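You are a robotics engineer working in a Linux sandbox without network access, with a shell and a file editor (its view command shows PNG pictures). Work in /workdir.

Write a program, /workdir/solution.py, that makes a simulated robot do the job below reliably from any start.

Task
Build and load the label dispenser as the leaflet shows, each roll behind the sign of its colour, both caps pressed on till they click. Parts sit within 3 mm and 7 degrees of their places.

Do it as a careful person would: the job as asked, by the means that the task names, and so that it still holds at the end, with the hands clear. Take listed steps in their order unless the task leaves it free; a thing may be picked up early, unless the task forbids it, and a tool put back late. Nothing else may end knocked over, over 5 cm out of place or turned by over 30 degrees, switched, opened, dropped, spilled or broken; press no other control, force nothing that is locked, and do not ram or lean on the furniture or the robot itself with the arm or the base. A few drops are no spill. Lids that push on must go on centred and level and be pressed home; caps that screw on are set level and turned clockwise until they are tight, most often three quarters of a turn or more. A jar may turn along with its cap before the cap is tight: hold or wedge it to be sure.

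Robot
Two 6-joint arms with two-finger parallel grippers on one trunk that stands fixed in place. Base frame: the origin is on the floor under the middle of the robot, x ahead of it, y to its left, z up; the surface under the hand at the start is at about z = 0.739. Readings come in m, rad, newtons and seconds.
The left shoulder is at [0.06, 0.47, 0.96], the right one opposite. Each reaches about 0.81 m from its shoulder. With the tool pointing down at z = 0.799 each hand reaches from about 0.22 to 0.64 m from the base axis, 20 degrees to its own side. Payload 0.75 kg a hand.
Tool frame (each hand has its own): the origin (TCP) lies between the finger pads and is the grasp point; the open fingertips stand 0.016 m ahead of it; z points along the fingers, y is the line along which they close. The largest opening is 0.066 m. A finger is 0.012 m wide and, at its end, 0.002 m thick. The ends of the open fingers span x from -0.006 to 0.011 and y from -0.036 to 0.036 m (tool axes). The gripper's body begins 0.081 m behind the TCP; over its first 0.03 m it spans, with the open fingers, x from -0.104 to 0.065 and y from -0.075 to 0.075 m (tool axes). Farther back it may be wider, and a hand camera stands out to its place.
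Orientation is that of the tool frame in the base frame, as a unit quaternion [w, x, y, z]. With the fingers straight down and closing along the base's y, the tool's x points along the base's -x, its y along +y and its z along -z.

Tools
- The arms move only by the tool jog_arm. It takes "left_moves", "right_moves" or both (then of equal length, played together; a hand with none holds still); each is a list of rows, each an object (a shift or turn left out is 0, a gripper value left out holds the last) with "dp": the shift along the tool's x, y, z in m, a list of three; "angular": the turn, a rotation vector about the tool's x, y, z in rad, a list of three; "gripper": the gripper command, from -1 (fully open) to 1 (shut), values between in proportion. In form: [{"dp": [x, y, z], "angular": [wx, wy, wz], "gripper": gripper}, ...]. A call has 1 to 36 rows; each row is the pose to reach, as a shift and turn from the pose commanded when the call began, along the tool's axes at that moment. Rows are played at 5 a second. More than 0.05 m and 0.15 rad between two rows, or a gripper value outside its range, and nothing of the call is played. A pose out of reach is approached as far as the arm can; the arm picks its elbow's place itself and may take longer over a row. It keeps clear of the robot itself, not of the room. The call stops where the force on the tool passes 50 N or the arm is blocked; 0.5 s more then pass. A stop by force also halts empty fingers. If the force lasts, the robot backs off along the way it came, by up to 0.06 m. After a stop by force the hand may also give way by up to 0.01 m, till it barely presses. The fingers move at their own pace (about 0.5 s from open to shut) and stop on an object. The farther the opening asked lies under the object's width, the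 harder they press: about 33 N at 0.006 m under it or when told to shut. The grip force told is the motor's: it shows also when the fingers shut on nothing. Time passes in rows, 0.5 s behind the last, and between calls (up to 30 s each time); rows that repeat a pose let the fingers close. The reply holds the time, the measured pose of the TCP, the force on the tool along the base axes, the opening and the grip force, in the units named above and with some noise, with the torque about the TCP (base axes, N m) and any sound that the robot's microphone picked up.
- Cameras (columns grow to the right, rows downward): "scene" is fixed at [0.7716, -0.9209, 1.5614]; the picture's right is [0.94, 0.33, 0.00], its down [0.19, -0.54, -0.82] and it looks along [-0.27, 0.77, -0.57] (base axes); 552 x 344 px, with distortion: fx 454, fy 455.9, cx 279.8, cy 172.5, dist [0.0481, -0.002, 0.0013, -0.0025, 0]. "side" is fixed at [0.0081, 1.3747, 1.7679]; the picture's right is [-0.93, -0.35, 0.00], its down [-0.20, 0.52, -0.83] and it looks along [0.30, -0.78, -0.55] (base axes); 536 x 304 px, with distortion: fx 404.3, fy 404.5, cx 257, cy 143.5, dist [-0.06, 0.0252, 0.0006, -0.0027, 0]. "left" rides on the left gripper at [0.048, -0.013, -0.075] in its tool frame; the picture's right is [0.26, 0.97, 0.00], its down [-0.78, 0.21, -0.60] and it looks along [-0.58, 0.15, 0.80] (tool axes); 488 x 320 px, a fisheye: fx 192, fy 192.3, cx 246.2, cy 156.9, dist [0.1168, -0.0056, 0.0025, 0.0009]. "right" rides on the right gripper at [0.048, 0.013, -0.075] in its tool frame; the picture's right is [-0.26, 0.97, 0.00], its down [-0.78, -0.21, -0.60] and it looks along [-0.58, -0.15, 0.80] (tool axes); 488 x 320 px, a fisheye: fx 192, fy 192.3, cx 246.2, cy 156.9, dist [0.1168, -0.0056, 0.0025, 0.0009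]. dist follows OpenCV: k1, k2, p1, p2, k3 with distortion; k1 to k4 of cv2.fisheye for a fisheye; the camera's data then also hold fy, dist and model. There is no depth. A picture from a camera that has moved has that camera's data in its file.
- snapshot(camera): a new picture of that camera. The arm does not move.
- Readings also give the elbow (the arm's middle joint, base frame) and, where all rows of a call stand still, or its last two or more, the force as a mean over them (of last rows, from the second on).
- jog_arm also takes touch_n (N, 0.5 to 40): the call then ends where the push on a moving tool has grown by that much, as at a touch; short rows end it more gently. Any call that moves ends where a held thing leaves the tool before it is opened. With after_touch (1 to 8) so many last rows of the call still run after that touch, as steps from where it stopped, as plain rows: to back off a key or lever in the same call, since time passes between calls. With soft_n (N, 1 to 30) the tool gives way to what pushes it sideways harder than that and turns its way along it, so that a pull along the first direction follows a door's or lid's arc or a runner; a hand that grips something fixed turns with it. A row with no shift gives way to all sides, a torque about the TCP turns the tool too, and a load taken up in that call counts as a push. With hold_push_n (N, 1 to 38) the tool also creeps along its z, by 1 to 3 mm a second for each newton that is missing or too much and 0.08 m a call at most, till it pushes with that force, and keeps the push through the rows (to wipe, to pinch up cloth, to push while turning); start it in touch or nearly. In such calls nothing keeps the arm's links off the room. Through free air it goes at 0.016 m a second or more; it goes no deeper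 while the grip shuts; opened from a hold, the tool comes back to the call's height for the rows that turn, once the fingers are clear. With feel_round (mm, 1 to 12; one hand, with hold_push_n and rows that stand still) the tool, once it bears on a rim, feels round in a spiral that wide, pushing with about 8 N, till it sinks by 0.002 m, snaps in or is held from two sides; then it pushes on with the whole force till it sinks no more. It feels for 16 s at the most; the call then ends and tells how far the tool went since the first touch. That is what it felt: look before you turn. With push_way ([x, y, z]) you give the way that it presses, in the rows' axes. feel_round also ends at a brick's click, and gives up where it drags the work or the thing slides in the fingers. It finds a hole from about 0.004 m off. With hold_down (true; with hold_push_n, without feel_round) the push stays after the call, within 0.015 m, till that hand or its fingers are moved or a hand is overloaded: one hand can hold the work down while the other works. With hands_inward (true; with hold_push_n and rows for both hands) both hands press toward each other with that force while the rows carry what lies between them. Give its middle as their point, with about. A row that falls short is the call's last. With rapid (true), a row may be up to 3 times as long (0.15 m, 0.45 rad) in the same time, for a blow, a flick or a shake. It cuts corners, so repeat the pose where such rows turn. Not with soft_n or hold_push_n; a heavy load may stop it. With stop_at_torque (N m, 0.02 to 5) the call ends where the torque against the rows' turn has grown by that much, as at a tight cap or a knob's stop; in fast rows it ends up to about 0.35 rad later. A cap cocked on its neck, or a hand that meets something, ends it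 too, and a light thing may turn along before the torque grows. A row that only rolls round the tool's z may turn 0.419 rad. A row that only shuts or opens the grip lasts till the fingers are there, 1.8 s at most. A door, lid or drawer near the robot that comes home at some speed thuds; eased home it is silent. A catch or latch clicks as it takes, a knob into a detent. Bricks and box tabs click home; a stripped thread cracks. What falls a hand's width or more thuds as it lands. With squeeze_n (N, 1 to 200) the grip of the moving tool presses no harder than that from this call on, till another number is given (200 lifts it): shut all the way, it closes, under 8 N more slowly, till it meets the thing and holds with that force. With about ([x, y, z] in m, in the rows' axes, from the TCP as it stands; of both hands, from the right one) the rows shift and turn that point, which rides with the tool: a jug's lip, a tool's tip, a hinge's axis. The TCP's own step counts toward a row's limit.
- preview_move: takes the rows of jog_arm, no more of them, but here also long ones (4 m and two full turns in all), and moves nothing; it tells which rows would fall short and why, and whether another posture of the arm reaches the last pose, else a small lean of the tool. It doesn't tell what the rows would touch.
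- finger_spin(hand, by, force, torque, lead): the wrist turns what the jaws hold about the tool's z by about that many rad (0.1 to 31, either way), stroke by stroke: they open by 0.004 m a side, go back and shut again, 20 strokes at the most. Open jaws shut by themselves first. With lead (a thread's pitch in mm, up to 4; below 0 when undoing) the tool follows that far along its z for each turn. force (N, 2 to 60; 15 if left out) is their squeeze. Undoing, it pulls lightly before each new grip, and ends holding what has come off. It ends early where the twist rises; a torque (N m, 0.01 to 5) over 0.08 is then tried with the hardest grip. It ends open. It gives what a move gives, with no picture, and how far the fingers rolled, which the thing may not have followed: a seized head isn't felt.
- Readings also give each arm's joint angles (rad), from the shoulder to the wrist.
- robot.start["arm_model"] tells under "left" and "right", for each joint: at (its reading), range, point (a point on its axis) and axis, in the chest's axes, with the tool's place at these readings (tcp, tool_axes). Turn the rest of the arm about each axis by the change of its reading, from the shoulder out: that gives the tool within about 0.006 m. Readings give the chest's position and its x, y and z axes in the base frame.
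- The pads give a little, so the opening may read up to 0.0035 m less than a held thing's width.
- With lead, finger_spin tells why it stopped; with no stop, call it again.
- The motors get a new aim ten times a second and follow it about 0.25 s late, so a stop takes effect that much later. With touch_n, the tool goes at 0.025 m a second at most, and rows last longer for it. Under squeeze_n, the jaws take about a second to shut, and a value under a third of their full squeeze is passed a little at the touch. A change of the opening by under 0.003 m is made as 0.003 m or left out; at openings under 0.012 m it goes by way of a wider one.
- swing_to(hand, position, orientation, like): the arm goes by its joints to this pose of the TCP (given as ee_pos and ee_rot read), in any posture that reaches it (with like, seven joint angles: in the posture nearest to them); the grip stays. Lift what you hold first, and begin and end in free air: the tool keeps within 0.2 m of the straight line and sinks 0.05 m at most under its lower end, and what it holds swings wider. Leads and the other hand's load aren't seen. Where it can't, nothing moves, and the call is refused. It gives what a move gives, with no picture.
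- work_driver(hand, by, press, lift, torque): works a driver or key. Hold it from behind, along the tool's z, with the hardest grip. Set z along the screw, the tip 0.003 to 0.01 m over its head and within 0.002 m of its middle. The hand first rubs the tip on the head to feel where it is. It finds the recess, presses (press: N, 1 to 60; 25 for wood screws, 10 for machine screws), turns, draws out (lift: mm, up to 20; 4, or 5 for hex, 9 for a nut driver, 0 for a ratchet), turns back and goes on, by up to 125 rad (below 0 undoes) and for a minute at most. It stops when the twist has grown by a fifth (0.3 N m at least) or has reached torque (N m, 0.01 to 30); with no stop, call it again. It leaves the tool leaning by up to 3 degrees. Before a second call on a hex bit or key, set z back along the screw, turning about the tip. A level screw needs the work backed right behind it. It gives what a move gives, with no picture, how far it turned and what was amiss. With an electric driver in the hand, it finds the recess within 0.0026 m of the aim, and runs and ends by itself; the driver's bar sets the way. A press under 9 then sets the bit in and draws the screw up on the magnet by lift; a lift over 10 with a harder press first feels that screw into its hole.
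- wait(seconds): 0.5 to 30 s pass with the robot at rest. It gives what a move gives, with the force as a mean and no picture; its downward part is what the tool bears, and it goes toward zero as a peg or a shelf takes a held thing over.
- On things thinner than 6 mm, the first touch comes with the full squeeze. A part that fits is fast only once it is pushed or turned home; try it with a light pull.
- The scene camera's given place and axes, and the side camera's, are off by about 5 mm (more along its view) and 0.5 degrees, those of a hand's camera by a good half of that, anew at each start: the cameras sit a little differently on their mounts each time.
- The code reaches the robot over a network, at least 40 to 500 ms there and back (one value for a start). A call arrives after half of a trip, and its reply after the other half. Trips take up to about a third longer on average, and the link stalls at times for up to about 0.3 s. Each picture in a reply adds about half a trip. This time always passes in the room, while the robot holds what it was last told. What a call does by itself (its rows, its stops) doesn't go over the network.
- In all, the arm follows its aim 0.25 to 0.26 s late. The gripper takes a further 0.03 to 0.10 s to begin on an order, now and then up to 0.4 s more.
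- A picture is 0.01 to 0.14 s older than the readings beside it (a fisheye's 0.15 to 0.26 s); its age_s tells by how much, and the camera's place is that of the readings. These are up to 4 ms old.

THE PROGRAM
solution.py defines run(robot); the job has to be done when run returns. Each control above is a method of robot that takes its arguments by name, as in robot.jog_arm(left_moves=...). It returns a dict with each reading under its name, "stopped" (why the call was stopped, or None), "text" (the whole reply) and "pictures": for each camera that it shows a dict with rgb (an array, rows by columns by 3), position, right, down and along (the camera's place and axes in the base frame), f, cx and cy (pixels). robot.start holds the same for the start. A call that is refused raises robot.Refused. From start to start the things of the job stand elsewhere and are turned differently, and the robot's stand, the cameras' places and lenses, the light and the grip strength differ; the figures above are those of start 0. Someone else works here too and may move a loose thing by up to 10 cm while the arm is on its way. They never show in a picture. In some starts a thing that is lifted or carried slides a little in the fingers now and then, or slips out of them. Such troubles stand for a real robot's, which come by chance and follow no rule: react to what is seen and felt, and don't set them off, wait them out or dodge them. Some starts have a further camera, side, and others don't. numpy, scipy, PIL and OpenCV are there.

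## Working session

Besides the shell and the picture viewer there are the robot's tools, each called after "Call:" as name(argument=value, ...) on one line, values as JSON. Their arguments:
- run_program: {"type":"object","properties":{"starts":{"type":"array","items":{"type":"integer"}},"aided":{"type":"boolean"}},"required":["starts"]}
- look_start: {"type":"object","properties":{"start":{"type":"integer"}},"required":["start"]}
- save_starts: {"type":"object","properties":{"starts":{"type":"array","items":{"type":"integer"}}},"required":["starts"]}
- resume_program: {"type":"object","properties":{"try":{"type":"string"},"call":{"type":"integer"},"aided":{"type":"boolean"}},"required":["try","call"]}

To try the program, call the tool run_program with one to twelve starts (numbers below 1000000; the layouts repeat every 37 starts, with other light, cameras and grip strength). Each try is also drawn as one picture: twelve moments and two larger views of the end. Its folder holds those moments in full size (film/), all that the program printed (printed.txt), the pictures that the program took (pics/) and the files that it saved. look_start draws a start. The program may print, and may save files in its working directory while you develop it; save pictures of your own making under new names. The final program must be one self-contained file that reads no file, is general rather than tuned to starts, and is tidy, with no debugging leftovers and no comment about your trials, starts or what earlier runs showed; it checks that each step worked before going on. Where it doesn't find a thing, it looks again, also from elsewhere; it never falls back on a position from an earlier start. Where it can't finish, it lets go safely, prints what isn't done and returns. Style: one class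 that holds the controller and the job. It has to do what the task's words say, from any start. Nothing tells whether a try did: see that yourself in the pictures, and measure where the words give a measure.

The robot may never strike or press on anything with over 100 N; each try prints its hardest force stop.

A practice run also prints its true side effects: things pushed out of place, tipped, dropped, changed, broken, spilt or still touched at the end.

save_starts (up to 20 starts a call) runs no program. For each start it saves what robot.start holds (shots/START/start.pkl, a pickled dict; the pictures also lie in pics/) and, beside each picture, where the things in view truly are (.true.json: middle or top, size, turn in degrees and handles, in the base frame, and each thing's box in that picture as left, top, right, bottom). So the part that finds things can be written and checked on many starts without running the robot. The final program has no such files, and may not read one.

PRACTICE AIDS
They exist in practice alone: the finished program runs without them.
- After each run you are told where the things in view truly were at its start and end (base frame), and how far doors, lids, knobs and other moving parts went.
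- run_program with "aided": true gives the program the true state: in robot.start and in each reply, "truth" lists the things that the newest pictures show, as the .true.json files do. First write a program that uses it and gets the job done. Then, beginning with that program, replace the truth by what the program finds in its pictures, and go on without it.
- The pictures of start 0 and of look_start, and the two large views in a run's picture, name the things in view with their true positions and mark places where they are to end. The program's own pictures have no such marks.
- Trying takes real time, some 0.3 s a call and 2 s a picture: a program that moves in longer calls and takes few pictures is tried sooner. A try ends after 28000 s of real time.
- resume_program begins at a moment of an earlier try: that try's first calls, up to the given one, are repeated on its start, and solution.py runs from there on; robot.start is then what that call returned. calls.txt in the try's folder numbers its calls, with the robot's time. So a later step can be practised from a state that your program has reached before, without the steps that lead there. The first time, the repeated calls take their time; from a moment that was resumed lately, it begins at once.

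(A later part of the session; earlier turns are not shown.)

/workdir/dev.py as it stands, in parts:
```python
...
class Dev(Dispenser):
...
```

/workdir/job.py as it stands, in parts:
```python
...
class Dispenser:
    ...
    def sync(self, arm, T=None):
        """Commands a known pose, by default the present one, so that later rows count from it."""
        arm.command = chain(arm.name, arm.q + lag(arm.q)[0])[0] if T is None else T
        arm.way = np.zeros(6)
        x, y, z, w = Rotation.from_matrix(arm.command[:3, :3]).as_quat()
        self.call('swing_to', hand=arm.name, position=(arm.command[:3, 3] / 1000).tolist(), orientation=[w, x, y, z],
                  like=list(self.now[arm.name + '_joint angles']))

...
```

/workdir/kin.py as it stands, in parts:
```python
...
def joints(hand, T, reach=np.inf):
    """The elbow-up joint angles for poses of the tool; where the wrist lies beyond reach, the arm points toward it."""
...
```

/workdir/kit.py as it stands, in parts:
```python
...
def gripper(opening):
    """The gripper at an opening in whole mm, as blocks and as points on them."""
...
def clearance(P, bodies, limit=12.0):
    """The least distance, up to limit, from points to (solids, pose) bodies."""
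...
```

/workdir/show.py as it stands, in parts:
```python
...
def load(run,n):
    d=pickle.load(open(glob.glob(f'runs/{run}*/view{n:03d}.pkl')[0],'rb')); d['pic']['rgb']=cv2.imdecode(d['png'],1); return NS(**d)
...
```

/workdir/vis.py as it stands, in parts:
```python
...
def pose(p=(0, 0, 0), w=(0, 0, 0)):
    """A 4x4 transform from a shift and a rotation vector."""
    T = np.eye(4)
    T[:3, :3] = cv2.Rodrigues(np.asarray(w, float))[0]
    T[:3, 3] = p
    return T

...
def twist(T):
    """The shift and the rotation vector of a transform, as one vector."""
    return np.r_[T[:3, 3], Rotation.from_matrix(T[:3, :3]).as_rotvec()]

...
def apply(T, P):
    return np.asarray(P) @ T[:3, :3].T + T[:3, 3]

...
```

```bash
cd /workdir && cat > lg.sh <<'E'
#!/bin/bash
# lg.sh RUN from to [grep -v args]
awk -v a=$2 -v b=$3 '$1>=a && $1<=b' /workdir/runs/$1/log.txt | grep -v -e "${4:-XXXX}" -e "${5:-XXXX}" | cut -c1-${W:-230}
E
chmod +x lg.sh; ./lg.sh 017_start12 246 266; ls runs/017_start12 | grep -v -e view -e state; sed -n 246,263p runs/017_start12/calls.txt | cut -c1-200
```

```text
251   look 87 r 670 0.83 [-0.1 -0.3 0.4 | -2 -0 -2] base [-0.3 0.0 -0.0 | -0 0 3] w 66.1
252   look 88 l 902 0.91 [-0.1 0.4 0.0 | 3 5 2] base [-0.3 0.1 -0.0 | -0 0 1] w 17.9
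252     sight left cap True 24 1.00 [0.1 -0.0 -0.2 | -0 0 -0] 24 1.00 [0.3 -0.1 -0.4 | -1 0 -1] at [-23.5 95.9 78.9 | -1 13 2879]
254   look 89 r 665 0.82 [-0.1 -0.0 -0.2 | 0 0 -0] base [-0.2 0.1 -0.0 | -0 0 1] w 66.1
255   look 90 l 900 0.91 [0.0 -0.0 -0.0 | -0 0 -0] base [-0.2 0.2 -0.0 | -0 0 0] w 17.9
255     sight left cap True 24 1.00 [0.1 -0.0 -0.1 | -0 0 -0] 24 1.00 [0.1 -0.1 -0.3 | -1 0 -1] at [-23.5 95.9 79.0 | -1 13 2879]
259     settle [0.6 -1.7 24.5 | -4 -0 6] [-0.1 -0.3 22.4 | 5 5 7] [0.2 0.4 23.0 | 9 2 9] [-0.6 1.7 23.3 | 14 2 13]
261   LOWER 8:(-1.1 2.9 38.3 F3) P2_38:(0.4 0.2 71.8 F-2)  7 11 10]
262   look 91 r 769 0.83 [0.1 0.0 0.1 | 0 0 1] base [-0.1 0.1 -0.0 | -0 0 0] w 66.1
263   look 92 l 823 0.89 [-0.3 0.3 -0.3 | 0 -0 1] base [-0.1 0.3 0.0 | -0 0 -0] w 17.9
263     sight left cap True 30 0.98 [0.2 -0.0 -0.3 | -0 -0 -0] 30 0.98 [0.3 -0.1 -0.6 | -2 -0 -1] at [-23.5 97.9 112.2 | 18 -7 2889]
263   SUNK False [0.7 -0.4 72.2 | 7 11 0]
266   look 93 r 688 0.85 [-0.0 -0.2 0.1 | -0 -0 -0] base [-0.1 0.2 0.0 | -0 0 -0] w 66.1
calls.txt
film
film.png
log.txt
pics
printed.txt
solution.py
truth.pkl
246 502.2 s jog_arm
247 512.6 s jog_arm
248 520.1 s jog_arm
249 530.2 s jog_arm
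250 531.5 s jog_arm
251 531.7 s snapshot
252 532.1 s snapshot
253 533.2 s jog_arm
254 533.4 s snapshot
255 533.9 s snapshot
256 536.0 s jog_arm
257 537.3 s jog_arm
258 538.6 s jog_arm
259 540.0 s jog_arm
260 542.5 s jog_arm
261 545.5 s jog_arm
262 545.7 s snapshot
263 546.1 s snapshot
```

```bash
cd /workdir && cat > arms.py <<'E'
import sys
from show import *
np.set_printoptions(suppress=True,precision=2,linewidth=200)
d=load(sys.argv[1],int(sys.argv[2]))
P=[]
for h,(T,w) in zip(('left','right'),d.tools):
    B=d.origin@T; q=joints(h,B); print(h,'q',q,'tcp',B[:3,3].round(),'wrist',apply(B,(0,0,-HAND)).round(),'z',B[:3,2],'x',B[:3,0])
(Tl,wl),(Tr,wr)=d.tools
print('gap',clearance(apply(Tl,gripper(round(wl)).points),[(gripper(round(wr)).solids,Tr)],300))
E
python3 arms.py 017_start12 90; for s in 3 7 9 32 20; do echo == $s; grep -n -e LOWER -e TROUBLE runs/017_start$s/log.txt | tail -12 | cut -c1-200| head -4; done
```

```text
left q [ 0.77  0.73  1.23 -0.26  1.52 -0.62] tcp [425. 188. 847.] wrist [ 435.  106. 1029.] z [-0.05  0.41 -0.91] x [-0.11  0.9   0.41]
right q [ 1.23  0.67  1.16 -1.12  1.12 -0.69] tcp [409.  31. 983.] wrist [ 235.   24. 1080.] z [ 0.87  0.04 -0.49] x [ 0.36 -0.72  0.59]
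gap -3.1542206207206647
== 3
216:286 TROUBLE RuntimeError('the left cap is not where it was') 
235:309   LOWER  -35 9 -5]
244:320   LOWER 8:(4.9 -10.9 -0.1 F-18)  -27 1 -4]
253:333   LOWER 8:(5.4 -11.1 2.3 F-26) 4:(7.7 -9.8 1.6 F-23) 1:(8.1 -9.6 0.2 F-4)  -16 -13 -1]
== 7
277:383   LOWER 7:(-1.3 -2.8 7.1 F2) 4:(-0.9 -2.6 6.8 F3) 1:(-0.6 -2.2 4.1 F3) P2_4:(-1.0 -2.1 4.3 F2)  -12 8 -7]
308:430   LOWER 8:(-1.8 -2.4 9.0 F3) 4:(-1.6 -1.9 9.0 F7) P2_8:(-2.4 -2.8 9.0 F7)  -15 15 2]
317:443   LOWER 8:(-2.6 -2.6 9.0 F3) 4:(-2.2 -2.3 8.7 F8) P2_8:(-4.2 -1.6 8.5 F5)  -14 15 1]
326:456   LOWER 7:(-2.1 -2.1 10.1 F4) 4:(-3.2 -2.8 8.5 F4) P2_8:(-4.1 -3.1 8.5 F4)  -15 12 0]
== 9
251:335   LOWER 14:(0.2 -0.2 15.6 F3) 11:(0.4 -1.1 12.2 F4) 8:(1.1 -1.2 12.3 F-1) P2_12:(-1.0 0.1 6.9 F-2) 3:(-0.2 -0.5 2.7 F-1) 0:(0.3 -0.6 1.5 F6)  -1 -2 -4]
277:371   LOWER 14:(2.9 -1.1 31.4 F0) P2_31:(-3.0 -1.8 32.9 F1)  -17 19 -7]
286:383   LOWER 14:(1.3 -0.8 31.8 F-0) P2_31:(-2.2 -2.5 38.4 F-4)  -12 10 -7]
295:395   LOWER 15:(-1.8 -1.5 22.9 F2) P2_22:(-0.8 -1.9 34.3 F-2)  -6 7 -7]
== 32
37:60   LOWER 11:(0.5 0.5 17.3 F15) P2_17:(-0.3 -0.3 17.7 F-1)  2 -1 3]
46:72   LOWER 11:(2.9 0.8 17.9 F14) P2_17:(-2.6 -1.0 17.9 F-1)  -1 4 -3]
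55:81   LOWER 10:(2.0 0.8 17.4 F11) P2_17:(-3.0 -0.8 17.6 F-1)  -0 6 -1]
64:92   LOWER 10:(1.5 0.3 17.3 F13) P2_17:(-1.4 -1.1 17.4 F-2)  1 -2 -2]
== 20
101:141   LOWER 11:(0.3 0.3 9.7 F2) 7:(-0.2 -0.0 6.4 F3) 3:(0.5 -0.6 3.0 F2) -0:(0.5 -0.6 2.6 F3)  -3 -2 -3]
127:174   LOWER 11:(0.4 -0.9 9.5 F3) 7:(0.4 -0.6 6.5 F2) 4:(0.6 -0.8 3.9 F2) 0:(0.8 -0.8 0.3 F6)  -6 -6 -2]
153:206   LOWER 15:(-0.3 2.0 9.7 F2) 11:(0.6 1.1 11.2 F-5) 7:(0.1 1.0 5.1 F4)  5 -0 5]
179:237   LOWER 14:(-0.6 -0.0 14.5 F3) 11:(-0.1 -0.3 12.0 F3) 7:(2.0 0.6 9.1 F0) 6:(-0.5 -0.6 4.7 F-4)  0 6 1]
```

View /workdir/runs/017_start12/film.png

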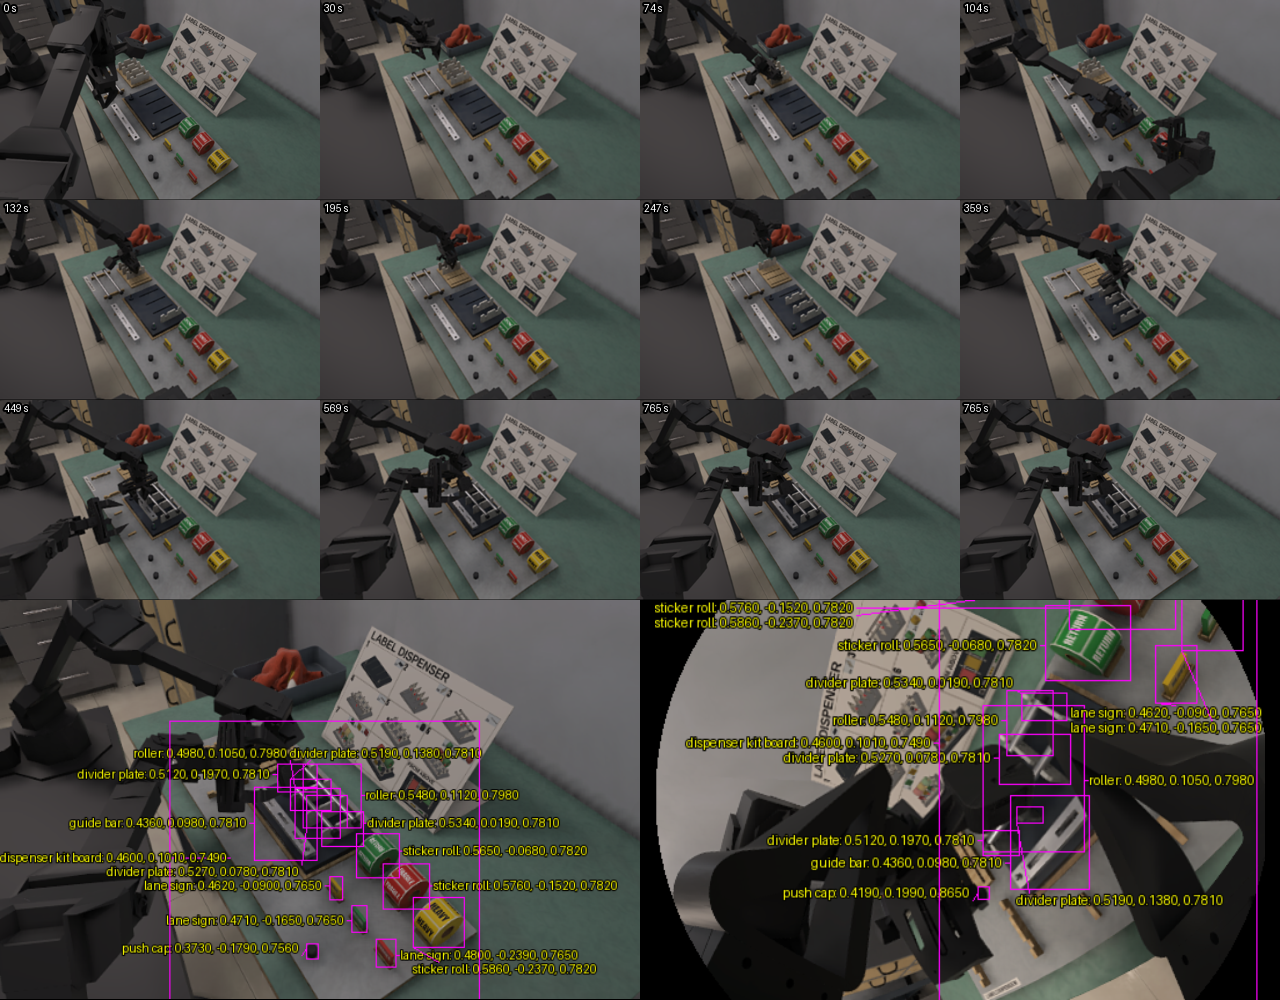

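```bash
cd /workdir && ./lg.sh 017_start3 296 312; ./lg.sh 017_start9 355 373;  ./lg.sh 017_start7 370 400; ./lg.sh 017_start32 46 62
```

```text
296   look 95 r 423 0.87 [-0.1 -0.1 -0.2 | 1 2 -1] base [-0.9 -0.1 0.0 | -0 -0 0] w 18.2
296     sight right cap True 23 0.91 [0.2 0.0 -0.2 | -0 0 0] 23 0.91 [0.3 0.1 -0.5 | -0 0 0] at [-99.1 -270.2 25.2 | -6 -1 -2]
296   TOOK right cap w 18.2 slip [0.2 0.2 0.3 | 2 -2 0]
296 plan right cap 0.0s cost 1.1 right at [ 0.2  0.2 13.3] dir [ 0.2 -0.2] cam 75
301   look 96 l 332 0.79 [-0.3 -0.0 -0.7 | 3 -5 -0] base [-0.9 -0.1 0.0 | -0 -0 0] w 66.1
302   look 97 r 820 0.65 [0.5 0.9 0.1 | 2 -3 -1] base [-0.8 -0.5 0.0 | -0 -0 0] w 18.2
302     sight right cap True 22 0.83 [-0.1 -0.0 -0.2 | -0 0 -0] 22 0.83 [0.0 0.0 -0.4 | -2 -0 0] at [-23.2 -116.2 57.9 | -28 54 1568]
304   look 98 l 313 0.8 [0.2 0.2 0.4 | -3 5 -1] base [-0.9 -0.4 0.0 | -0 -0 0] w 66.1
305   look 99 r 769 0.77 [-0.6 -0.5 0.7 | -3 -4 2] base [-0.9 -0.7 0.0 | -0 -0 1] w 18.2
305     sight right cap True 22 0.76 [0.1 0.0 0.0 | -0 0 0] 22 0.70 [0.4 0.1 -0.4 | -1 0 0] at [-23.8 -113.9 41.9 | -24 60 1566]
309     settle [3.2 -12.5 -12.3 | -43 12 -5] [3.9 -11.4 -12.7 | -38 8 -2] [3.5 -11.3 -12.7 | -37 10 -3] [3.6 -11.2 -12.9 | -35 9 -5]
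309   LOWER  -35 9 -5]
310   look 100 l 311 0.79 [-0.1 0.0 0.0 | 0 0 0] base [-0.9 -0.7 0.0 | -0 -0 0] w 66.1
311   look 101 r 766 0.73 [0.2 -0.0 0.2 | 1 1 -2] base [-1.0 -0.9 0.0 | -0 -0 1] w 18.2
311     sight right cap True 22 0.73 [-0.0 0.0 0.1 | -0 0 0] 22 0.73 [0.1 0.1 -0.0 | -2 0 0] at [-21.3 -110.9 39.9 | -21 33 1568]
311   SUNK False [3.6 -11.6 -0.1 | -35 8 -0]
355     settle [-2.9 -3.7 8.6 | -15 7 0] [-3.2 -3.9 7.0 | -17 9 -0] [-3.5 -3.1 7.3 | -12 11 -3] [-2.0 -3.4 8.1 | -9 5 -9]
358   look 110 r 792 0.83 [0.2 0.1 0.5 | 0 -0 0] base [0.5 0.2 -0.0 | -0 -0 1] w 45.6
358     sight green roll True 135 0.88 [0.7 -0.2 -2.9 | 4 -0 -2] 133 0.94 [0.7 0.1 -2.9 | 26 -0 -2] at [83.0 -185.8 68.2 | -15 15 -15]
358   TOOK green roll w 45.6 slip [-1.7 -0.3 6.1 | -3 5 -3]
358 plan green roll 0.0s cost 0.6 right at [-1.6 -0.2 34.1] dir [18.4 -1.3] cam 86
361   look 111 l 934 0.77 [0.3 -0.7 0.4 | -2 2 -2] base [0.4 0.2 -0.0 | -0 -0 0] w 65.5
362   look 112 r 719 0.89 [0.4 0.1 -0.4 | 1 -1 -0] base [0.3 0.1 -0.0 | -0 -0 1] w 45.6
362     sight green roll True 284 0.62 [0.2 -0.1 1.1 | 4 0 -2] 284 0.67 [0.1 0.4 1.2 | 34 0 -0] at [67.5 -60.8 129.1 | -16 6 -3]
364   look 113 l 916 0.77 [0.1 0.1 0.0 | 0 -0 1] base [0.2 0.1 -0.0 | -0 -0 0] w 65.5
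365   look 114 r 746 0.86 [-0.1 -0.0 -0.0 | 0 -1 0] base [0.1 0.0 -0.0 | -0 -0 0] w 45.6
365     sight green roll True 272 0.65 [-0.2 0.0 0.2 | 3 -0 -3] 272 0.70 [-0.3 0.5 0.3 | 25 -0 -5] at [65.3 -63.0 112.7 | -15 3 -8]
369     settle [0.8 -0.8 16.2 | -1 5 -18] [0.2 -0.2 13.4 | -6 3 -13] [0.8 -0.8 16.0 | -5 1 -17] [0.4 -0.8 10.5 | -3 1 -15]
371   LOWER 14:(2.9 -1.1 31.4 F0) P2_31:(-3.0 -1.8 32.9 F1)  -17 19 -7]
372   look 115 l 912 0.77 [0.0 -0.0 0.0 | -0 -0 0] base [0.1 0.0 -0.0 | -0 -0 0] w 65.5
373   look 116 r 738 0.9 [-0.1 -0.1 -0.1 | -0 1 -1] base [0.1 0.0 0.0 | -0 -0 0] w 45.6
373     sight green roll True 278 0.53 [-0.2 0.1 -1.2 | 3 -0 -0] 278 0.65 [-0.3 0.5 -1.4 | 29 -0 8] at [60.3 -61.0 115.8 | 12 17 -4]
373   SUNK False [-3.8 -1.0 34.2 | 12 0 -4]
370   look 117 l 898 0.91 [0.0 0.0 0.0 | -0 -2 2] base [-0.1 0.0 0.0 | -0 -0 0] w 65.5
371   look 118 r 859 0.88 [0.1 -0.0 0.1 | -2 0 -1] base [-0.1 -0.0 0.0 | -0 -0 0] w 17.1
371     sight left cap True 42 0.93 [0.2 0.0 -0.2 | 0 0 0] 42 0.93 [0.2 0.1 -0.3 | 1 1 1] at [-24.6 94.5 49.1 | -20 1 -793]
371   SUNK False [-0.4 -3.3 9.1 | -17 9 -0]
374   look 119 l 982 0.92 [-0.0 -0.1 -0.1 | 0 0 -0] base [-0.1 0.1 0.0 | -0 -0 0] w 65.5
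375   look 120 r 914 0.89 [-0.4 -0.0 0.2 | 1 -2 1] base [-0.1 -0.0 0.0 | -0 -0 0] w 17.1
375     sight left cap True 41 0.85 [0.1 -0.0 -0.0 | 0 0 0] 41 0.89 [0.1 -0.0 -0.1 | 2 0 2] at [-22.4 98.7 69.5 | -6 -1 -792]
379     settle [0.8 -2.9 2.2 | -15 5 -9] [0.6 -2.8 2.2 | -15 5 -9] [-0.5 -1.9 2.3 | -15 5 -9] [0.6 1.8 12.1 | 1 3 -2]
383   LOWER 7:(-1.3 -2.8 7.1 F2) 4:(-0.9 -2.6 6.8 F3) 1:(-0.6 -2.2 4.1 F3) P2_4:(-1.0 -2.1 4.3 F2)  -12 8 -7]
384   look 121 l 860 0.92 [0.0 0.1 0.1 | -0 -0 0] base [-0.1 0.1 0.0 | -0 -0 0] w 65.5
385   look 122 r 831 0.85 [0.3 -0.0 -0.0 | -2 2 -1] base [-0.1 -0.0 0.0 | -0 -0 0] w 17.1
385     sight left cap True 40 0.92 [-0.3 0.0 0.2 | 0 0 0] 40 0.92 [-0.3 0.0 0.3 | 1 0 0] at [-25.3 97.0 44.2 | -14 1 -792]
385   SUNK True [-1.1 -0.8 4.2 | -12 6 -0]
389   look 123 l 1022 0.91 [-0.0 0.0 -0.1 | 0 1 -0] base [-0.1 0.0 0.0 | -0 -0 0] w 65.5
390   look 124 r 965 0.9 [-0.3 0.4 0.0 | 3 1 -1] base [-0.1 -0.0 0.0 | -0 -0 1] w 26.3
390   SEAT left cap True 78 0.89 [-0.1 -0.3 1.1 | 0 0 0] 78 0.90 [-0.3 -0.1 1.3 | 15 15 -0]
395   look 125 l 906 0.69 [0.0 0.0 -0.4 | 6 3 -4] base [-0.2 0.2 0.0 | -0 -0 -0] w 29.7
395     sight left cap True 36 1.00 [-0.1 -0.2 0.2 | 0 0 -0] 36 1.00 [-0.1 -0.1 0.7 | -0 0 -0] at [-24.3 97.8 41.3 | -0 -0 -0]
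397     settle [-0.4 0.9 5.5 | 4 5 0] [-0.7 0.7 -0.2 | 2 -4 -1]
399 TEXT heard: snap
400   PRESS l0:[-1.   0.2 16.8]F5 l0:[-1.   0.2 16.8]F5 l8:[-1.1  0.8 15.7]F12
400 plan right cap 2.1s cost 2.5 right at [ 0.  0. 13.] dir [0. 0.] cam 75
46   look 13 r 83 1.0 [-15.1 9.5 -9.6 | 54 44 -32] base [0.0 0.2 -0.0 | 0 0 1] w 4.2
46     sight divider 1 False 95 0.13 [-0.1 0.2 0.5 | -2 -21 4] 95 0.17 [-5.9 1.0 2.4 | 11 -65 9] at [-261.6 1.1 165.4 | -709 728 -1347]
46   TOOK divider 1 w 4.2 slip [0.1 -0.0 0.3 | 0 4 -0]
46 plan divider 1 0.0s cost 1.3 right at [20.2 -0.  33.2] dir [-41.9  27. ] cam 53
52   look 14 l 974 0.88 [-18.9 -2.8 6.5 | 71 -38 -10] base [0.1 0.2 -0.0 | 0 0 1] w 66.0
53   look 15 r 946 0.87 [-1.2 0.4 0.6 | -0 -2 -0] base [0.0 0.2 -0.0 | 0 0 1] w 4.2
53     sight divider 1 False 148 0.17 [-0.5 0.1 0.7 | -1 -2 2] 142 0.37 [-3.1 1.5 0.7 | -1 4 10] at [62.2 -91.2 42.0 | -9 -12 -3140]
55   look 16 l 932 0.83 [0.0 0.2 -0.1 | 0 0 0] base [0.1 0.1 -0.0 | 0 0 1] w 66.0
56   look 17 r 945 0.85 [-0.0 0.2 -0.2 | -1 2 -0] base [0.0 0.1 -0.0 | 0 0 1] w 4.2
56     sight divider 1 False 153 0.06 [-0.3 -0.0 -0.1 | 0 -4 0] 150 0.44 [-6.7 0.6 8.9 | -6 -68 7] at [65.0 -88.9 33.2 | 16 1 -3141]
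58     settle [-0.6 0.8 3.5 | -3 -4 -1] [-0.7 0.5 1.4 | -3 -2 -1]
60   LOWER 11:(0.5 0.5 17.3 F15) P2_17:(-0.3 -0.3 17.7 F-1)  2 -1 3]
61   look 18 l 919 0.84 [0.0 -0.1 0.1 | -0 0 -0] base [0.1 0.1 -0.0 | 0 0 1] w 66.0
62   look 19 r 941 0.89 [0.1 -0.1 0.3 | 1 1 -0] base [0.1 0.1 0.0 | 0 0 1] w 4.2
62     sight divider 1 False 150 0.28 [-0.5 0.1 0.7 | -3 5 1] 139 0.41 [-2.7 0.7 1.6 | 12 -81 11] at [64.0 -90.1 23.6 | 4 5 -3138]
62   SUNK False [-0.2 -0.2 17.6 | 3 -3 3]
```

```bash
cd /workdir && python3 arms.py 017_start3/ 99; python3 arms.py 017_start9 114;  python3 arms.py 017_start9 110; python3 arms.py 017_start7 120; ./lg.sh 017_start32 1 46 settle;  ./lg.sh 017_start9 348 358; ./lg.sh 017_start20 440 470 TEXT
```

```text
left q [0.42 0.61 1.71 1.64 0.98 0.27] tcp [474. 101. 899.] wrist [461. 289. 966.] z [ 0.07 -0.94 -0.34] x [-0.56 -0.31  0.77]
right q [ 0.87  0.89  0.69 -0.29  1.38 -2.2 ] tcp [493. -41. 914.] wrist [ 426.  -33. 1102.] z [ 0.34 -0.04 -0.94] x [ 0.94 -0.03  0.34]
gap 74.38722660420864
left q [ 0.14 -0.36  2.21  0.01  1.28  0.12] tcp [299. 435. 981.] wrist [ 296.  437. 1181.] z [ 0.02 -0.01 -1.  ] x [-1.    0.01 -0.02]
right q [ 0.68  0.6   1.37 -0.29  0.96 -2.28] tcp [ 509. -165.  869.] wrist [ 444. -157. 1058.] z [ 0.32 -0.04 -0.95] x [ 0.95 -0.03  0.32]
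gap 300
left q [ 0.29  0.33  2.37  1.94  0.86 -0.8 ] tcp [387. 223. 856.] wrist [329. 388. 952.] z [ 0.29 -0.83 -0.48] x [-0.85 -0.45  0.27]
right q [ 1.06  1.04  0.67 -0.17  0.85 -2.84] tcp [422. 124. 850.] wrist [ 347.   41. 1015.] z [ 0.38  0.41 -0.83] x [0.56 0.61 0.56]
gap 46.01209534743009
6   look 1 l 1234 0.89 [-3.2 -6.1 3.1 | -15 -6 -1] base [-0.1 0.1 -0.0 | 0 0 -0] w 66.0
8   look 2 l 970 0.9 [0.5 -0.3 0.2 | 0 -4 1] base [-0.1 0.1 -0.0 | 0 0 -0] w 66.0
10   look 3 l 632 0.95 [0.6 0.3 -1.1 | 0 1 -1] base [-0.2 0.1 -0.0 | 0 0 -0] w 66.0
13   look 4 r 1188 0.92 [-1.4 2.1 1.3 | 29 -22 -60] base [-0.2 -0.0 -0.0 | 0 0 0] w 66.0
15   look 5 r 873 0.93 [0.6 -1.1 0.4 | 4 -1 2] base [-0.1 0.1 -0.0 | -0 0 0] w 66.0
17   look 6 r 363 0.87 [-0.2 -0.1 -0.8 | 4 1 2] base [-0.1 0.2 -0.0 | -0 0 0] w 66.0
18 plan divider 1 0.6s cost 6.5 left at [-20.   0.  33.] dir [28.5  0. ] cam 89 HANDOVER [20.  0. 33.]
21   look 7 l 1177 0.9 [0.9 -0.7 0.5 | 1 5 2] base [-0.1 0.1 -0.0 | 0 0 0] w 34.9
21     sight divider 1 True 75 0.88 [-0.3 -0.1 -0.0 | 0 -0 0] 75 0.88 [-0.5 -0.1 -0.1 | 1 -0 1] at [74.7 192.4 -0.0 | 0 -0 0]
24   look 8 l 1127 0.91 [-0.1 0.0 -0.1 | 1 -0 -1] base [-0.0 0.2 -0.0 | 0 0 1] w 19.1
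24     sight divider 1 True 82 0.83 [0.4 0.0 -0.0 | 0 0 -1] 82 0.83 [0.5 0.1 -0.1 | 1 0 -1] at [75.1 192.4 -0.0 | 0 0 -0]
28   look 9 l 1058 0.9 [0.2 -0.2 0.1 | 0 -1 -1] base [0.0 0.2 -0.0 | 0 0 1] w 4.2
28     sight divider 1 True 77 0.60 [0.2 0.0 -0.3 | 3 -2 -1] 80 0.77 [-0.5 -0.8 -1.1 | 34 10 17] at [73.3 194.0 20.4 | 35 -1 -0]
28   TOOK divider 1 w 4.2 slip [1.5 -2.1 -0.0 | -38 6 -3]
28 plan divider 1 0.2s cost 5.3 left at [-18.3  -0.8  33.1] dir [28.2 -0.2] cam 89 HANDOVER [20. -0. 33.]
32   look 10 l 98 1.0 [18.5 2.3 -8.3 | -74 37 8] base [0.0 0.2 -0.0 | 0 0 1] w 4.2
32     sight divider 1 True 89 0.54 [0.1 -0.0 0.4 | -1 2 -0] 88 0.58 [1.5 0.2 1.8 | -13 -20 3] at [-265.3 17.2 174.2 | -696 617 -1442]
35   look 11 r 129 0.95 [-0.1 -0.2 0.8 | 0 0 -0] base [0.0 0.2 -0.0 | 0 0 1] w 34.9
35     sight divider 1 True 93 0.06 [0.0 1.6 -0.1 | -11 -0 -5] 54 0.56 [-1.8 1.2 -2.5 | -53 -10 36] at [-266.4 18.8 171.6 | -730 660 -1392]
37   look 12 r 109 1.0 [15.8 -9.0 10.9 | -59 -45 34] base [0.0 0.2 -0.0 | 0 0 1] w 19.1
37     sight divider 1 False 34 0.28 [0.0 -0.3 0.0 | 2 0 -2] 96 0.23 [-1.1 -3.8 -1.4 | 23 -10 -20] at [-266.5 18.8 171.6 | -730 660 -1392]
46   look 13 r 83 1.0 [-15.1 9.5 -9.6 | 54 44 -32] base [0.0 0.2 -0.0 | 0 0 1] w 4.2
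46     sight divider 1 False 95 0.13 [-0.1 0.2 0.5 | -2 -21 4] 95 0.17 [-5.9 1.0 2.4 | 11 -65 9] at [-261.6 1.1 165.4 | -709 728 -1347]
46   TOOK divider 1 w 4.2 slip [0.1 -0.0 0.3 | 0 4 -0]
46 plan divider 1 0.0s cost 1.3 right at [20.2 -0.  33.2] dir [-41.9  27. ] cam 53
350     settle [-3.0 -3.8 11.8 | -15 12 12] [-3.1 -2.5 9.7 | -16 6 10] [-2.0 -4.5 7.9 | -17 9 3] [-2.5 -4.0 7.8 | -17 9 -1]
351   look 109 r 884 0.86 [-0.0 -0.0 -0.4 | 2 0 -1] base [0.5 0.2 -0.0 | -0 -0 1] w 60.4
351     sight green roll True 146 0.91 [-0.2 0.1 0.2 | 0 0 -4] 146 0.96 [-0.1 -0.1 1.2 | 2 0 -2] at [85.7 -180.0 34.8 | 0 0 -5]
355     settle [-2.9 -3.7 8.6 | -15 7 0] [-3.2 -3.9 7.0 | -17 9 -0] [-3.5 -3.1 7.3 | -12 11 -3] [-2.0 -3.4 8.1 | -9 5 -9]
358   look 110 r 792 0.83 [0.2 0.1 0.5 | 0 -0 0] base [0.5 0.2 -0.0 | -0 -0 1] w 45.6
358     sight green roll True 135 0.88 [0.7 -0.2 -2.9 | 4 -0 -2] 133 0.94 [0.7 0.1 -2.9 | 26 -0 -2] at [83.0 -185.8 68.2 | -15 15 -15]
358   TOOK green roll w 45.6 slip [-1.7 -0.3 6.1 | -3 5 -3]
358 plan green roll 0.0s cost 0.6 right at [-1.6 -0.2 34.1] dir [18.4 -1.3] cam 86
441     settle [-1.3 2.3 11.1 | 14 9 3] [-2.5 3.1 4.7 | 18 12 -3] [-2.1 3.4 1.9 | 12 16 -5] [-1.4 3.7 0.4 | 16 12 -3]
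451 STOPPED stopped in row 3 (left hand): the force on the tool passed its limit at 50 N (the readings are from after the stop); the commanded pose is now the measured one
451   PRESS l0:[ 0.1  2.5 17.4]F4 l28:[-1.5  5.5 16.9]F29 l32:[-1.5  5.2 16.8]F33
451 TROUBLE RuntimeError('stopped in row 3 (left hand): the force on the tool passed its limit at 50 N (the readings are from after the stop); the commanded pose is now the measured one') 
452 plan right cap 2.4s cost 2.5 right at [ 0.  0. 13.] dir [0. 0.] cam 75
455   look 148 r 813 0.86 [0.3 -0.0 0.3 | -3 1 -4] base [-0.5 -0.0 0.0 | -0 -0 1] w 49.1
455     sight right cap True 36 1.00 [-0.2 -0.0 0.0 | -0 0 0] 36 1.00 [-0.2 -0.1 0.1 | -0 0 0] at [-100.2 -270.0 0.0 | -0 0 0]
459     settle [5.1 1.8 2.0 | 0 -8 0] [3.6 1.9 0.2 | 3 -5 -0] [1.5 1.1 -0.1 | 1 -4 -0] [0.3 -0.1 -0.5 | -1 -1 3]
460   look 149 r 713 0.89 [-0.0 0.1 -0.2 | 1 1 1] base [-0.5 -0.0 0.0 | -0 -0 0] w 33.1
460     sight right cap True 37 1.00 [-0.0 0.0 0.0 | -0 -0 0] 37 1.00 [-0.0 0.0 0.1 | -0 -0 0] at [-100.2 -270.0 0.0 | -0 0 0]
463     settle [1.4 0.5 0.9 | 1 -1 -0] [1.5 0.5 0.4 | 1 -1 -0] [0.9 -0.4 -0.8 | -1 0 -0]
466   look 150 r 643 0.88 [0.2 -0.1 0.2 | 1 -1 -1] base [-0.5 -0.0 0.0 | -0 -0 0] w 18.7
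466     sight right cap True 26 0.92 [-0.4 -0.0 -0.5 | 0 0 0] 26 0.92 [-0.3 -0.0 -0.6 | -1 0 -0] at [-97.1 -269.2 25.8 | 5 -2 8]
466   TOOK right cap w 18.7 slip [-0.0 -0.5 -1.1 | 1 0 0]
466 plan right cap 0.1s cost 2.1 right at [-0.  -0.5 11.9] dir [0.1 0.3] cam 75
469 STOPPED stopped in row 19 (left hand): the force on the tool passed its limit at 50 N (the readings are from after the stop) (hand on the other arm); the commanded pose is now the measured one
469 TROUBLE RuntimeError('stopped in row 19 (left hand): the force on the tool passed its limit at 50 N (the readings are from after the stop) (hand on the other arm); the commanded pose is now the measured one') Traceback (most recent call last):
  File "/workdir/arms.py", line 4, in <module>
    d=load(sys.argv[1],int(sys.argv[2]))
  File "/workdir/show.py", line 5, in load
    d=pickle.load(open(glob.glob(f'runs/{run}*/view{n:03d}.pkl')[0],'rb')); d['pic']['rgb']=cv2.imdecode(d['png'],1); return NS(**d)
                       ~~~~~~~~~~~~~~~~~~~~~~~~~~~~~~~~~~~~~~~~~^^^
IndexError: list index out of range
```

```bash
cd /workdir; ./lg.sh 017_start9 252 270 ; python3 arms.py 017_start3 99; ./lg.sh 017_start3 284 296
```

```text
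253   look 86 r 784 0.9 [0.1 -0.2 -0.0 | -0 -0 -0] base [-0.3 0.1 -0.0 | -0 -0 1] w 66.0
254   look 87 l 607 0.86 [-0.1 0.1 -0.3 | 1 -0 -0] base [-0.3 0.2 -0.0 | -0 -0 1] w 30.6
254   SEAT guide bar True 476 0.96 [0.3 -0.3 -0.0 | 0 -0 -1] 476 0.96 [0.6 -0.4 -0.0 | 1 -30 -1]
254 plan left cap 3.6s cost 7.0 right at [ 0.  0. 13.] dir [-8.5 31.6] cam 89
258   look 88 r 702 0.93 [-0.3 0.4 -0.3 | 9 5 -3] base [-0.3 0.1 -0.0 | -0 -0 1] w 49.0
258     sight left cap True 37 1.00 [-0.1 -0.3 0.0 | -0 0 0] 37 1.00 [-0.1 -0.3 0.1 | -0 1 0] at [-100.1 -200.3 0.0 | -0 0 0]
262     settle [1.0 -0.1 22.4 | -3 -4 -4] [1.1 -1.1 19.0 | -7 -5 -9] [1.0 -2.1 17.8 | -10 -6 -14] [2.4 -2.0 17.1 | -7 -11 -18]
263   look 89 r 415 0.96 [0.3 -0.5 0.0 | -2 -2 -1] base [-0.3 0.1 -0.0 | -0 -0 1] w 33.0
263     sight left cap True 39 0.95 [-0.1 -0.1 0.0 | 0 0 0] 39 0.95 [-0.2 -0.1 0.0 | 0 1 0] at [-100.2 -200.4 0.0 | 0 0 0]
267     settle [3.1 -1.7 15.2 | -12 -12 -17] [3.7 -1.2 15.2 | -10 -15 -21] [0.2 -0.3 16.5 | -4 1 -11] [1.6 -1.8 15.2 | -11 -3 -16]
269 TROUBLE RuntimeError('the fingers missed the left cap') 
270 plan right cap 2.5s cost 2.5 right at [ 0.  0. 13.] dir [0. 0.] cam 75
left q [ 1.36  0.59  1.65 -2.11  0.72 -0.86] tcp [ 299. -104.  951.] wrist [155.  28. 991.] z [ 0.72 -0.66 -0.2 ] x [ 0.08 -0.21  0.98]
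right q [ 0.77  0.49  1.71 -0.01  0.99 -1.49] tcp [ 367. -173.  819.] wrist [ 372. -165. 1018.] z [-0.03 -0.04 -1.  ] x [ 0.65 -0.76  0.02]
gap -14.115481744559844
286   look 92 r 899 0.87 [-0.0 0.3 0.0 | 2 -1 0] base [-1.0 0.1 0.0 | -0 -0 0] w 48.6
286     sight left cap False 35 0.00 [0.0 0.0 0.0 | 0 0 0] 35 0.00 [0.0 0.0 0.0 | 0 0 0] at [-100.0 -200.0 0.0 | 0 0 0]
286 TROUBLE RuntimeError('the left cap is not where it was') 
287 plan right cap 2.8s cost 2.6 right at [ 0.  0. 13.] dir [0. 0.] cam 75
290   look 93 r 570 0.89 [0.1 0.1 -0.3 | -0 1 -0] base [-0.9 0.0 0.0 | -0 -0 0] w 48.6
290     sight right cap True 36 1.00 [-0.1 -0.1 0.0 | -0 -0 -0] 36 1.00 [-0.1 -0.1 0.1 | -1 -0 -0] at [-100.1 -270.1 0.0 | -0 -0 -0]
291     settle [0.9 0.5 0.7 | 3 -5 3]
292   look 94 r 457 0.89 [0.2 -0.0 0.2 | -2 -1 1] base [-0.9 -0.0 0.0 | -0 -0 0] w 32.6
292     sight right cap True 38 1.00 [0.0 -0.0 0.0 | -0 0 -0] 38 1.00 [-0.1 -0.1 0.2 | -0 0 -0] at [-100.1 -270.1 0.0 | -0 0 -0]
293     settle [0.1 -0.1 0.9 | 5 -3 2]
296   look 95 r 423 0.87 [-0.1 -0.1 -0.2 | 1 2 -1] base [-0.9 -0.1 0.0 | -0 -0 0] w 18.2
296     sight right cap True 23 0.91 [0.2 0.0 -0.2 | -0 0 0] 23 0.91 [0.3 0.1 -0.5 | -0 0 0] at [-99.1 -270.2 25.2 | -6 -1 -2]
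296   TOOK right cap w 18.2 slip [0.2 0.2 0.3 | 2 -2 0]
296 plan right cap 0.0s cost 1.1 right at [ 0.2  0.2 13.3] dir [ 0.2 -0.2] cam 75
```

```bash
cd /workdir && cp solution.py devrun.py && cat > solution.py <<'E'
import sys; sys.path.insert(0,'/workdir')
from dev import *
def run(robot):
    d=Dev(robot); L,R=d.arms
    def P(*a): print(*a,file=open('exp.txt','a'))
    def rows(arm,Ts):
        return [dict(dp=(x[:3]/1000).tolist(),angular=x[3:].tolist()) for x in (twist(inv(arm.command)@T) for T in Ts)]
    d.sync(L,pose((400,300,1000))@DOWN); d.sync(R,pose((400,-300,1000))@DOWN)
    Ts=[pose((400+x,300,1000))@DOWN for x in list(range(40,361,40))+list(range(320,-1,-40))]
    o=robot.preview_move(left_moves=rows(L,Ts)); P('PREVIEW',{k:v for k,v in o.items()})
    o=robot.jog_arm(left_moves=rows(L,Ts)); P('JOG',o['text'],list(o),o['stopped'])
    o=robot.jog_arm(left_moves=[dict(dp=[0.04,0,0]),dict(dp=[0.08,0,0]),dict(dp=[0.12,0,0])]+[dict(dp=[0.12,0,0])]*3); P('BACK 120',o['left_ee_pos'],o['t'])
    d.sync(L,pose((400,100,1000))@DOWN)
    Ts=[pose((400,y,1000))@DOWN for y in range(-200,100,10)]
    o=robot.preview_move(right_moves=rows(R,Ts)); P('PREVIEW2',{k:v for k,v in o.items()})
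    d.sync(R,pose((400,-200,1000))@DOWN)
    Ts=[pose((400,y,1000))@DOWN for y in list(range(-200,-10,8))+[-50,-90,-130,-170,-170,-170]]
    t=d.now['t']
    o=robot.jog_arm(right_moves=rows(R,Ts)); P('JOG2',t,len(Ts),o['text'],o['stopped'])
    o=robot.jog_arm(right_moves=[dict(dp=[0,-0.04,0]),dict(dp=[0,-0.08,0])]+[dict(dp=[0,-0.1,0])]*3); P('BACK 100',o['right_ee_pos'],o['left_ee_pos'],o['t'])
E
```

```text
(no output)
```

Call:
run_program(starts=[0], aided=true)

```text
start 0: the program ran to its end; ended at 20 s after 10 calls; force stops 0; side effects: none; picture: runs/018_start0/film.png
truly, at the start (base frame, m): divider plate middle [0.514, 0.393, 0.779], turned -87.0 degrees; divider plate middle [0.517, 0.348, 0.779], turned -87.0 degrees; divider plate middle [0.519, 0.303, 0.779], turned -87.0 degrees; divider plate middle [0.521, 0.258, 0.779], turned -87.0 degrees; roller middle [0.345, 0.316, 0.767], turned -87.0 degrees; roller middle [0.401, 0.319, 0.767], turned -87.0 degrees; sticker roll middle [0.556, -0.198, 0.786], turned -87.0 degrees; lane sign middle [0.455, -0.279, 0.769], turned -87.0 degrees; sticker roll middle [0.56, -0.283, 0.786], turned -87.0 degrees; lane sign middle [0.447, -0.129, 0.769], turned -87.0 degrees; sticker roll middle [0.551, -0.114, 0.786], turned -87.0 degrees; lane sign middle [0.451, -0.204, 0.769], turned -87.0 degrees; guide bar middle [0.352, 0.056, 0.765], turned -87.0 degrees; push cap middle [0.367, -0.143, 0.76], turned -87.0 degrees; push cap middle [0.371, -0.213, 0.76], turned -87.0 degrees; dispenser kit board middle [0.457, 0.062, 0.753], turned -87.0 degrees
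truly, at the end (base frame, m): divider plate middle [0.514, 0.393, 0.779], turned -87.0 degrees; divider plate middle [0.517, 0.348, 0.779], turned -87.0 degrees; divider plate middle [0.519, 0.303, 0.779], turned -87.0 degrees; divider plate middle [0.521, 0.258, 0.779], turned -87.0 degrees; roller middle [0.345, 0.316, 0.767], turned -87.0 degrees; roller middle [0.401, 0.319, 0.767], turned -87.0 degrees; sticker roll middle [0.556, -0.198, 0.786], turned -87.0 degrees; lane sign middle [0.455, -0.279, 0.769], turned -87.0 degrees; sticker roll middle [0.56, -0.283, 0.786], turned -87.0 degrees; lane sign middle [0.447, -0.129, 0.769], turned -87.0 degrees; sticker roll middle [0.551, -0.114, 0.786], turned -87.0 degrees; lane sign middle [0.451, -0.204, 0.769], turned -87.0 degrees; guide bar middle [0.352, 0.056, 0.765], turned -87.0 degrees; push cap middle [0.367, -0.143, 0.76], turned -87.0 degrees; push cap middle [0.371, -0.213, 0.76], turned -87.0 degrees; dispenser base middle [0.497, 0.064, 0.776], turned -87.0 degrees
```

```bash
cd /workdir && cat runs/018*/exp.txt | cut -c1-1500
```

```text
PREVIEW {'stopped': None, 'text': 'left hand would fall short: row 5, 6, 7, 8, 9, 10, 11, 12, 13 (row 5: the arm is stretched; short by 0.01 m and 0.0 rad; another posture of the arm reaches the last pose)', 'left hand would fall short': 'row 5, 6, 7, 8, 9, 10, 11, 12, 13 (row 5: the arm is stretched; short by 0.01 m and 0.0 rad; another posture of the arm reaches the last pose)', 'truth': [{'name': 'divider plate', 'centre': [0.514, 0.393, 0.779], 'size': [0.005, 0.1, 0.055], 'yaw': -87.0, 'tilt': 0, 'foot_top_z': [0.751, 0.806]}, {'name': 'divider plate', 'centre': [0.517, 0.348, 0.779], 'size': [0.005, 0.1, 0.055], 'yaw': -87.0, 'tilt': 0, 'foot_top_z': [0.751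, 0.806]}, {'name': 'divider plate', 'centre': [0.519, 0.303, 0.779], 'size': [0.005, 0.1, 0.055], 'yaw': -87.0, 'tilt': 0, 'foot_top_z': [0.751, 0.806]}, {'name': 'divider plate', 'centre': [0.521, 0.258, 0.779], 'size': [0.005, 0.1, 0.055], 'yaw': -87.0, 'tilt': 0, 'foot_top_z': [0.751, 0.806]}, {'name': 'roller', 'centre': [0.345, 0.316, 0.767], 'size': [0.208, 0.018, 0.018], 'yaw': -87.0, 'tilt': 0, 'foot_top_z': [0.758, 0.776]}, {'name': 'roller', 'centre': [0.401, 0.319, 0.767], 'size': [0.208, 0.018, 0.018], 'yaw': -87.0, 'tilt': 0, 'foot_top_z': [0.758, 0.776]}, {'name': 'sticker roll', 'centre': [0.556, -0.198, 0.786], 'size': [0.046, 0.069, 0.069], 'yaw': -87.0, 'tilt': 0, 'foot_top_z': [0.751, 0.82]}, {'name': 'lane sign', 'centre': [0.455, -0.279, 0.769], 'size': [0.036, 0.006, 0.035], 'yaw': -87.0, 'tilt'
JOG t: 5.8
left_ee_pos: [0.588, 0.2995, 0.9898]
left_ee_rot: [-0.012, 0.0, 1.0, 0.004]
left_wrist_force: [-11.6, 2.5, -2.8]
left_ft_torque: [-0.04, -0.16, 0.02]
left_gripper_width: 0.0659
left_gripper_force: 0.1
left_joint angles: [0.312, 0.935, 0.0, 0.297, 0.0, 1.934, 0.311]
left_elbow: [0.3231, 0.385, 1.09]
left hand out of reach, approached as far as the arm can: row 5 (row 5: the arm is stretched; short by 0.01 m and 0.0 rad)
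right_ee_pos: [0.4, -0.2998, 0.9902]
right_ee_rot: [-0.012, 0.0, 1.0, -0.006]
right_wrist_force: [10.2, 5.0, 1.2]
right_ft_torque: [0.02, 0.11, 0.0]
right_gripper_width: 0.0659
right_gripper_force: 0.1
right_joint angles: [0.464, 0.11, 0.0, 1.667, 0.0, 1.393, 0.464]
right_elbow: [0.1429, -0.429, 1.2521]
left joints allow a turn about the tool's z of: [3.316, -2.618]
chest position: [-0.0001, -0.0, 0.96]
chest axes: [[1.0, 0.0, 0.0], [0.0, 1.0, 0.0], [0.0, 0.0, 1.0]] ['stopped', 'text', 't', 'left_ee_pos', 'left_ee_rot', 'left_wrist_force', 'left_ft_torque', 'left_gripper_width', 'left_gripper_force', 'left_joint angles', 'left_elbow', 'left hand out of reach, approached as far as the arm can', 'right_ee_pos', 'right_ee_rot', 'right_wrist_force', 'right_ft_torque', 'right_gripper_width', 'right_gripper_force', 'right_joint angles', 'right_elbow', "left joints allow a turn about the tool's z of", 'chest position', 'chest axes', 'truth', 'pictures'] None
BACK 120 [0.4697, 0.2996, 0.9867] 8.3
PREVIEW2 {'stopped': None, 'text': 'right hand would fall short: row 19, 20, 21, 22, 23, 24, 25, 26, 27, 28, 29, 30 (row 19: the arm is stretched; short by 0.009 m and 0.0 rad; no clear posture reaches the last pose from here)', 'right hand would fall short': 'row 19, 20, 21, 22, 23, 24, 25, 26, 27, 28, 29, 30 (row 19: the arm is stretched; short by 0.009 m and 0.0 rad; no clear posture reaches the last pose from here)', 'truth': [{'name': 'divider plate', 'centre': [0.514, 0.393, 0.779], 'size': [0.005, 0.1, 0.055], 'yaw': -87.0, 'tilt': 0, 'foot_top_z': [0.751, 0.806]}, {'name': 'divider plate', 'centre': [0.517, 0.348, 0.779], 'size': [0.005, 0.1, 0.055], 'yaw': -87.0, 'tilt': 0, 'foot_top_z': [0.751, 0.806]}, {'name': 'divider plate', 'centre': [0.519, 0.303, 0.779], 'size': [0.005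, 0.1, 0.055], 'yaw': -87.0, 'tilt': 0, 'foot_top_z': [0.751, 0.806]}, {'name': 'divider plate', 'centre': [0.521, 0.258, 0.779], 'size': [0.005, 0.1, 0.055], 'yaw': -87.0, 'tilt': 0, 'foot_top_z': [0.751, 0.806]}, {'name': 'roller', 'centre': [0.345, 0.316, 0.767], 'size': [0.208, 0.018, 0.018], 'yaw': -87.0, 'tilt': 0, 'foot_top_z': [0.758, 0.776]}, {'name': 'roller', 'centre': [0.401, 0.319, 0.767], 'size': [0.208, 0.018, 0.018], 'yaw': -87.0, 'tilt': 0, 'foot_top_z': [0.758, 0.776]}, {'name': 'sticker roll', 'centre': [0.556, -0.198, 0.786], 'size': [0.046, 0.069, 0.069], 'yaw': -87.0, 'tilt': 0, 'foot_top_z': [0.751, 0.82]}, {'name': 'lane sign', 'centre': [0.455, -0.279, 0.769], 'size': [0
JOG2 12.1 30 t: 17.8
left_ee_pos: [0.4103, 0.114, 0.992]
left_ee_rot: [-0.005, -0.016, 1.0, 0.01]
left_wrist_force: [-8.9, 16.4, -3.6]
left_ft_torque: [-1.02, -0.08, 0.03]
left_gripper_width: 0.0659
left_gripper_force: 0.0
left_joint angles: [0.796, 0.534, 0.0, 1.025, -0.005, 1.606, 0.826]
left_elbow: [0.203, 0.3241, 1.1879]
right_ee_pos: [0.414, -0.0428, 0.9915]
right_ee_rot: [-0.005, 0.019, 1.0, -0.012]
right_wrist_force: [-3.6, -11.1, -0.4]
right_ft_torque: [0.92, -0.11, -0.01]
right_gripper_width: 0.0659
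right_gripper_force: 0.1
right_joint angles: [0.881, 0.955, 0.0, 0.253, -0.007, 1.958, 0.916]
right_elbow: [0.2381, -0.2551, 1.0852]
right hand out of reach, approached as far as the arm can: row 23 (row 23: the arm is stretched; short by 0.006 m and 0.0 rad)
right joints allow a turn about the tool's z of: [2.094, -3.84]
chest position: [-0.0001, -0.0, 0.96]
chest axes: [[1.0, 0.0, 0.0], [0.0, 1.0, 0.0], [0.0, 0.0, 1.0]] None
BACK 100 [0.399, -0.1292, 0.9832] [0.3978, 0.1023, 0.9902] 20.1
```

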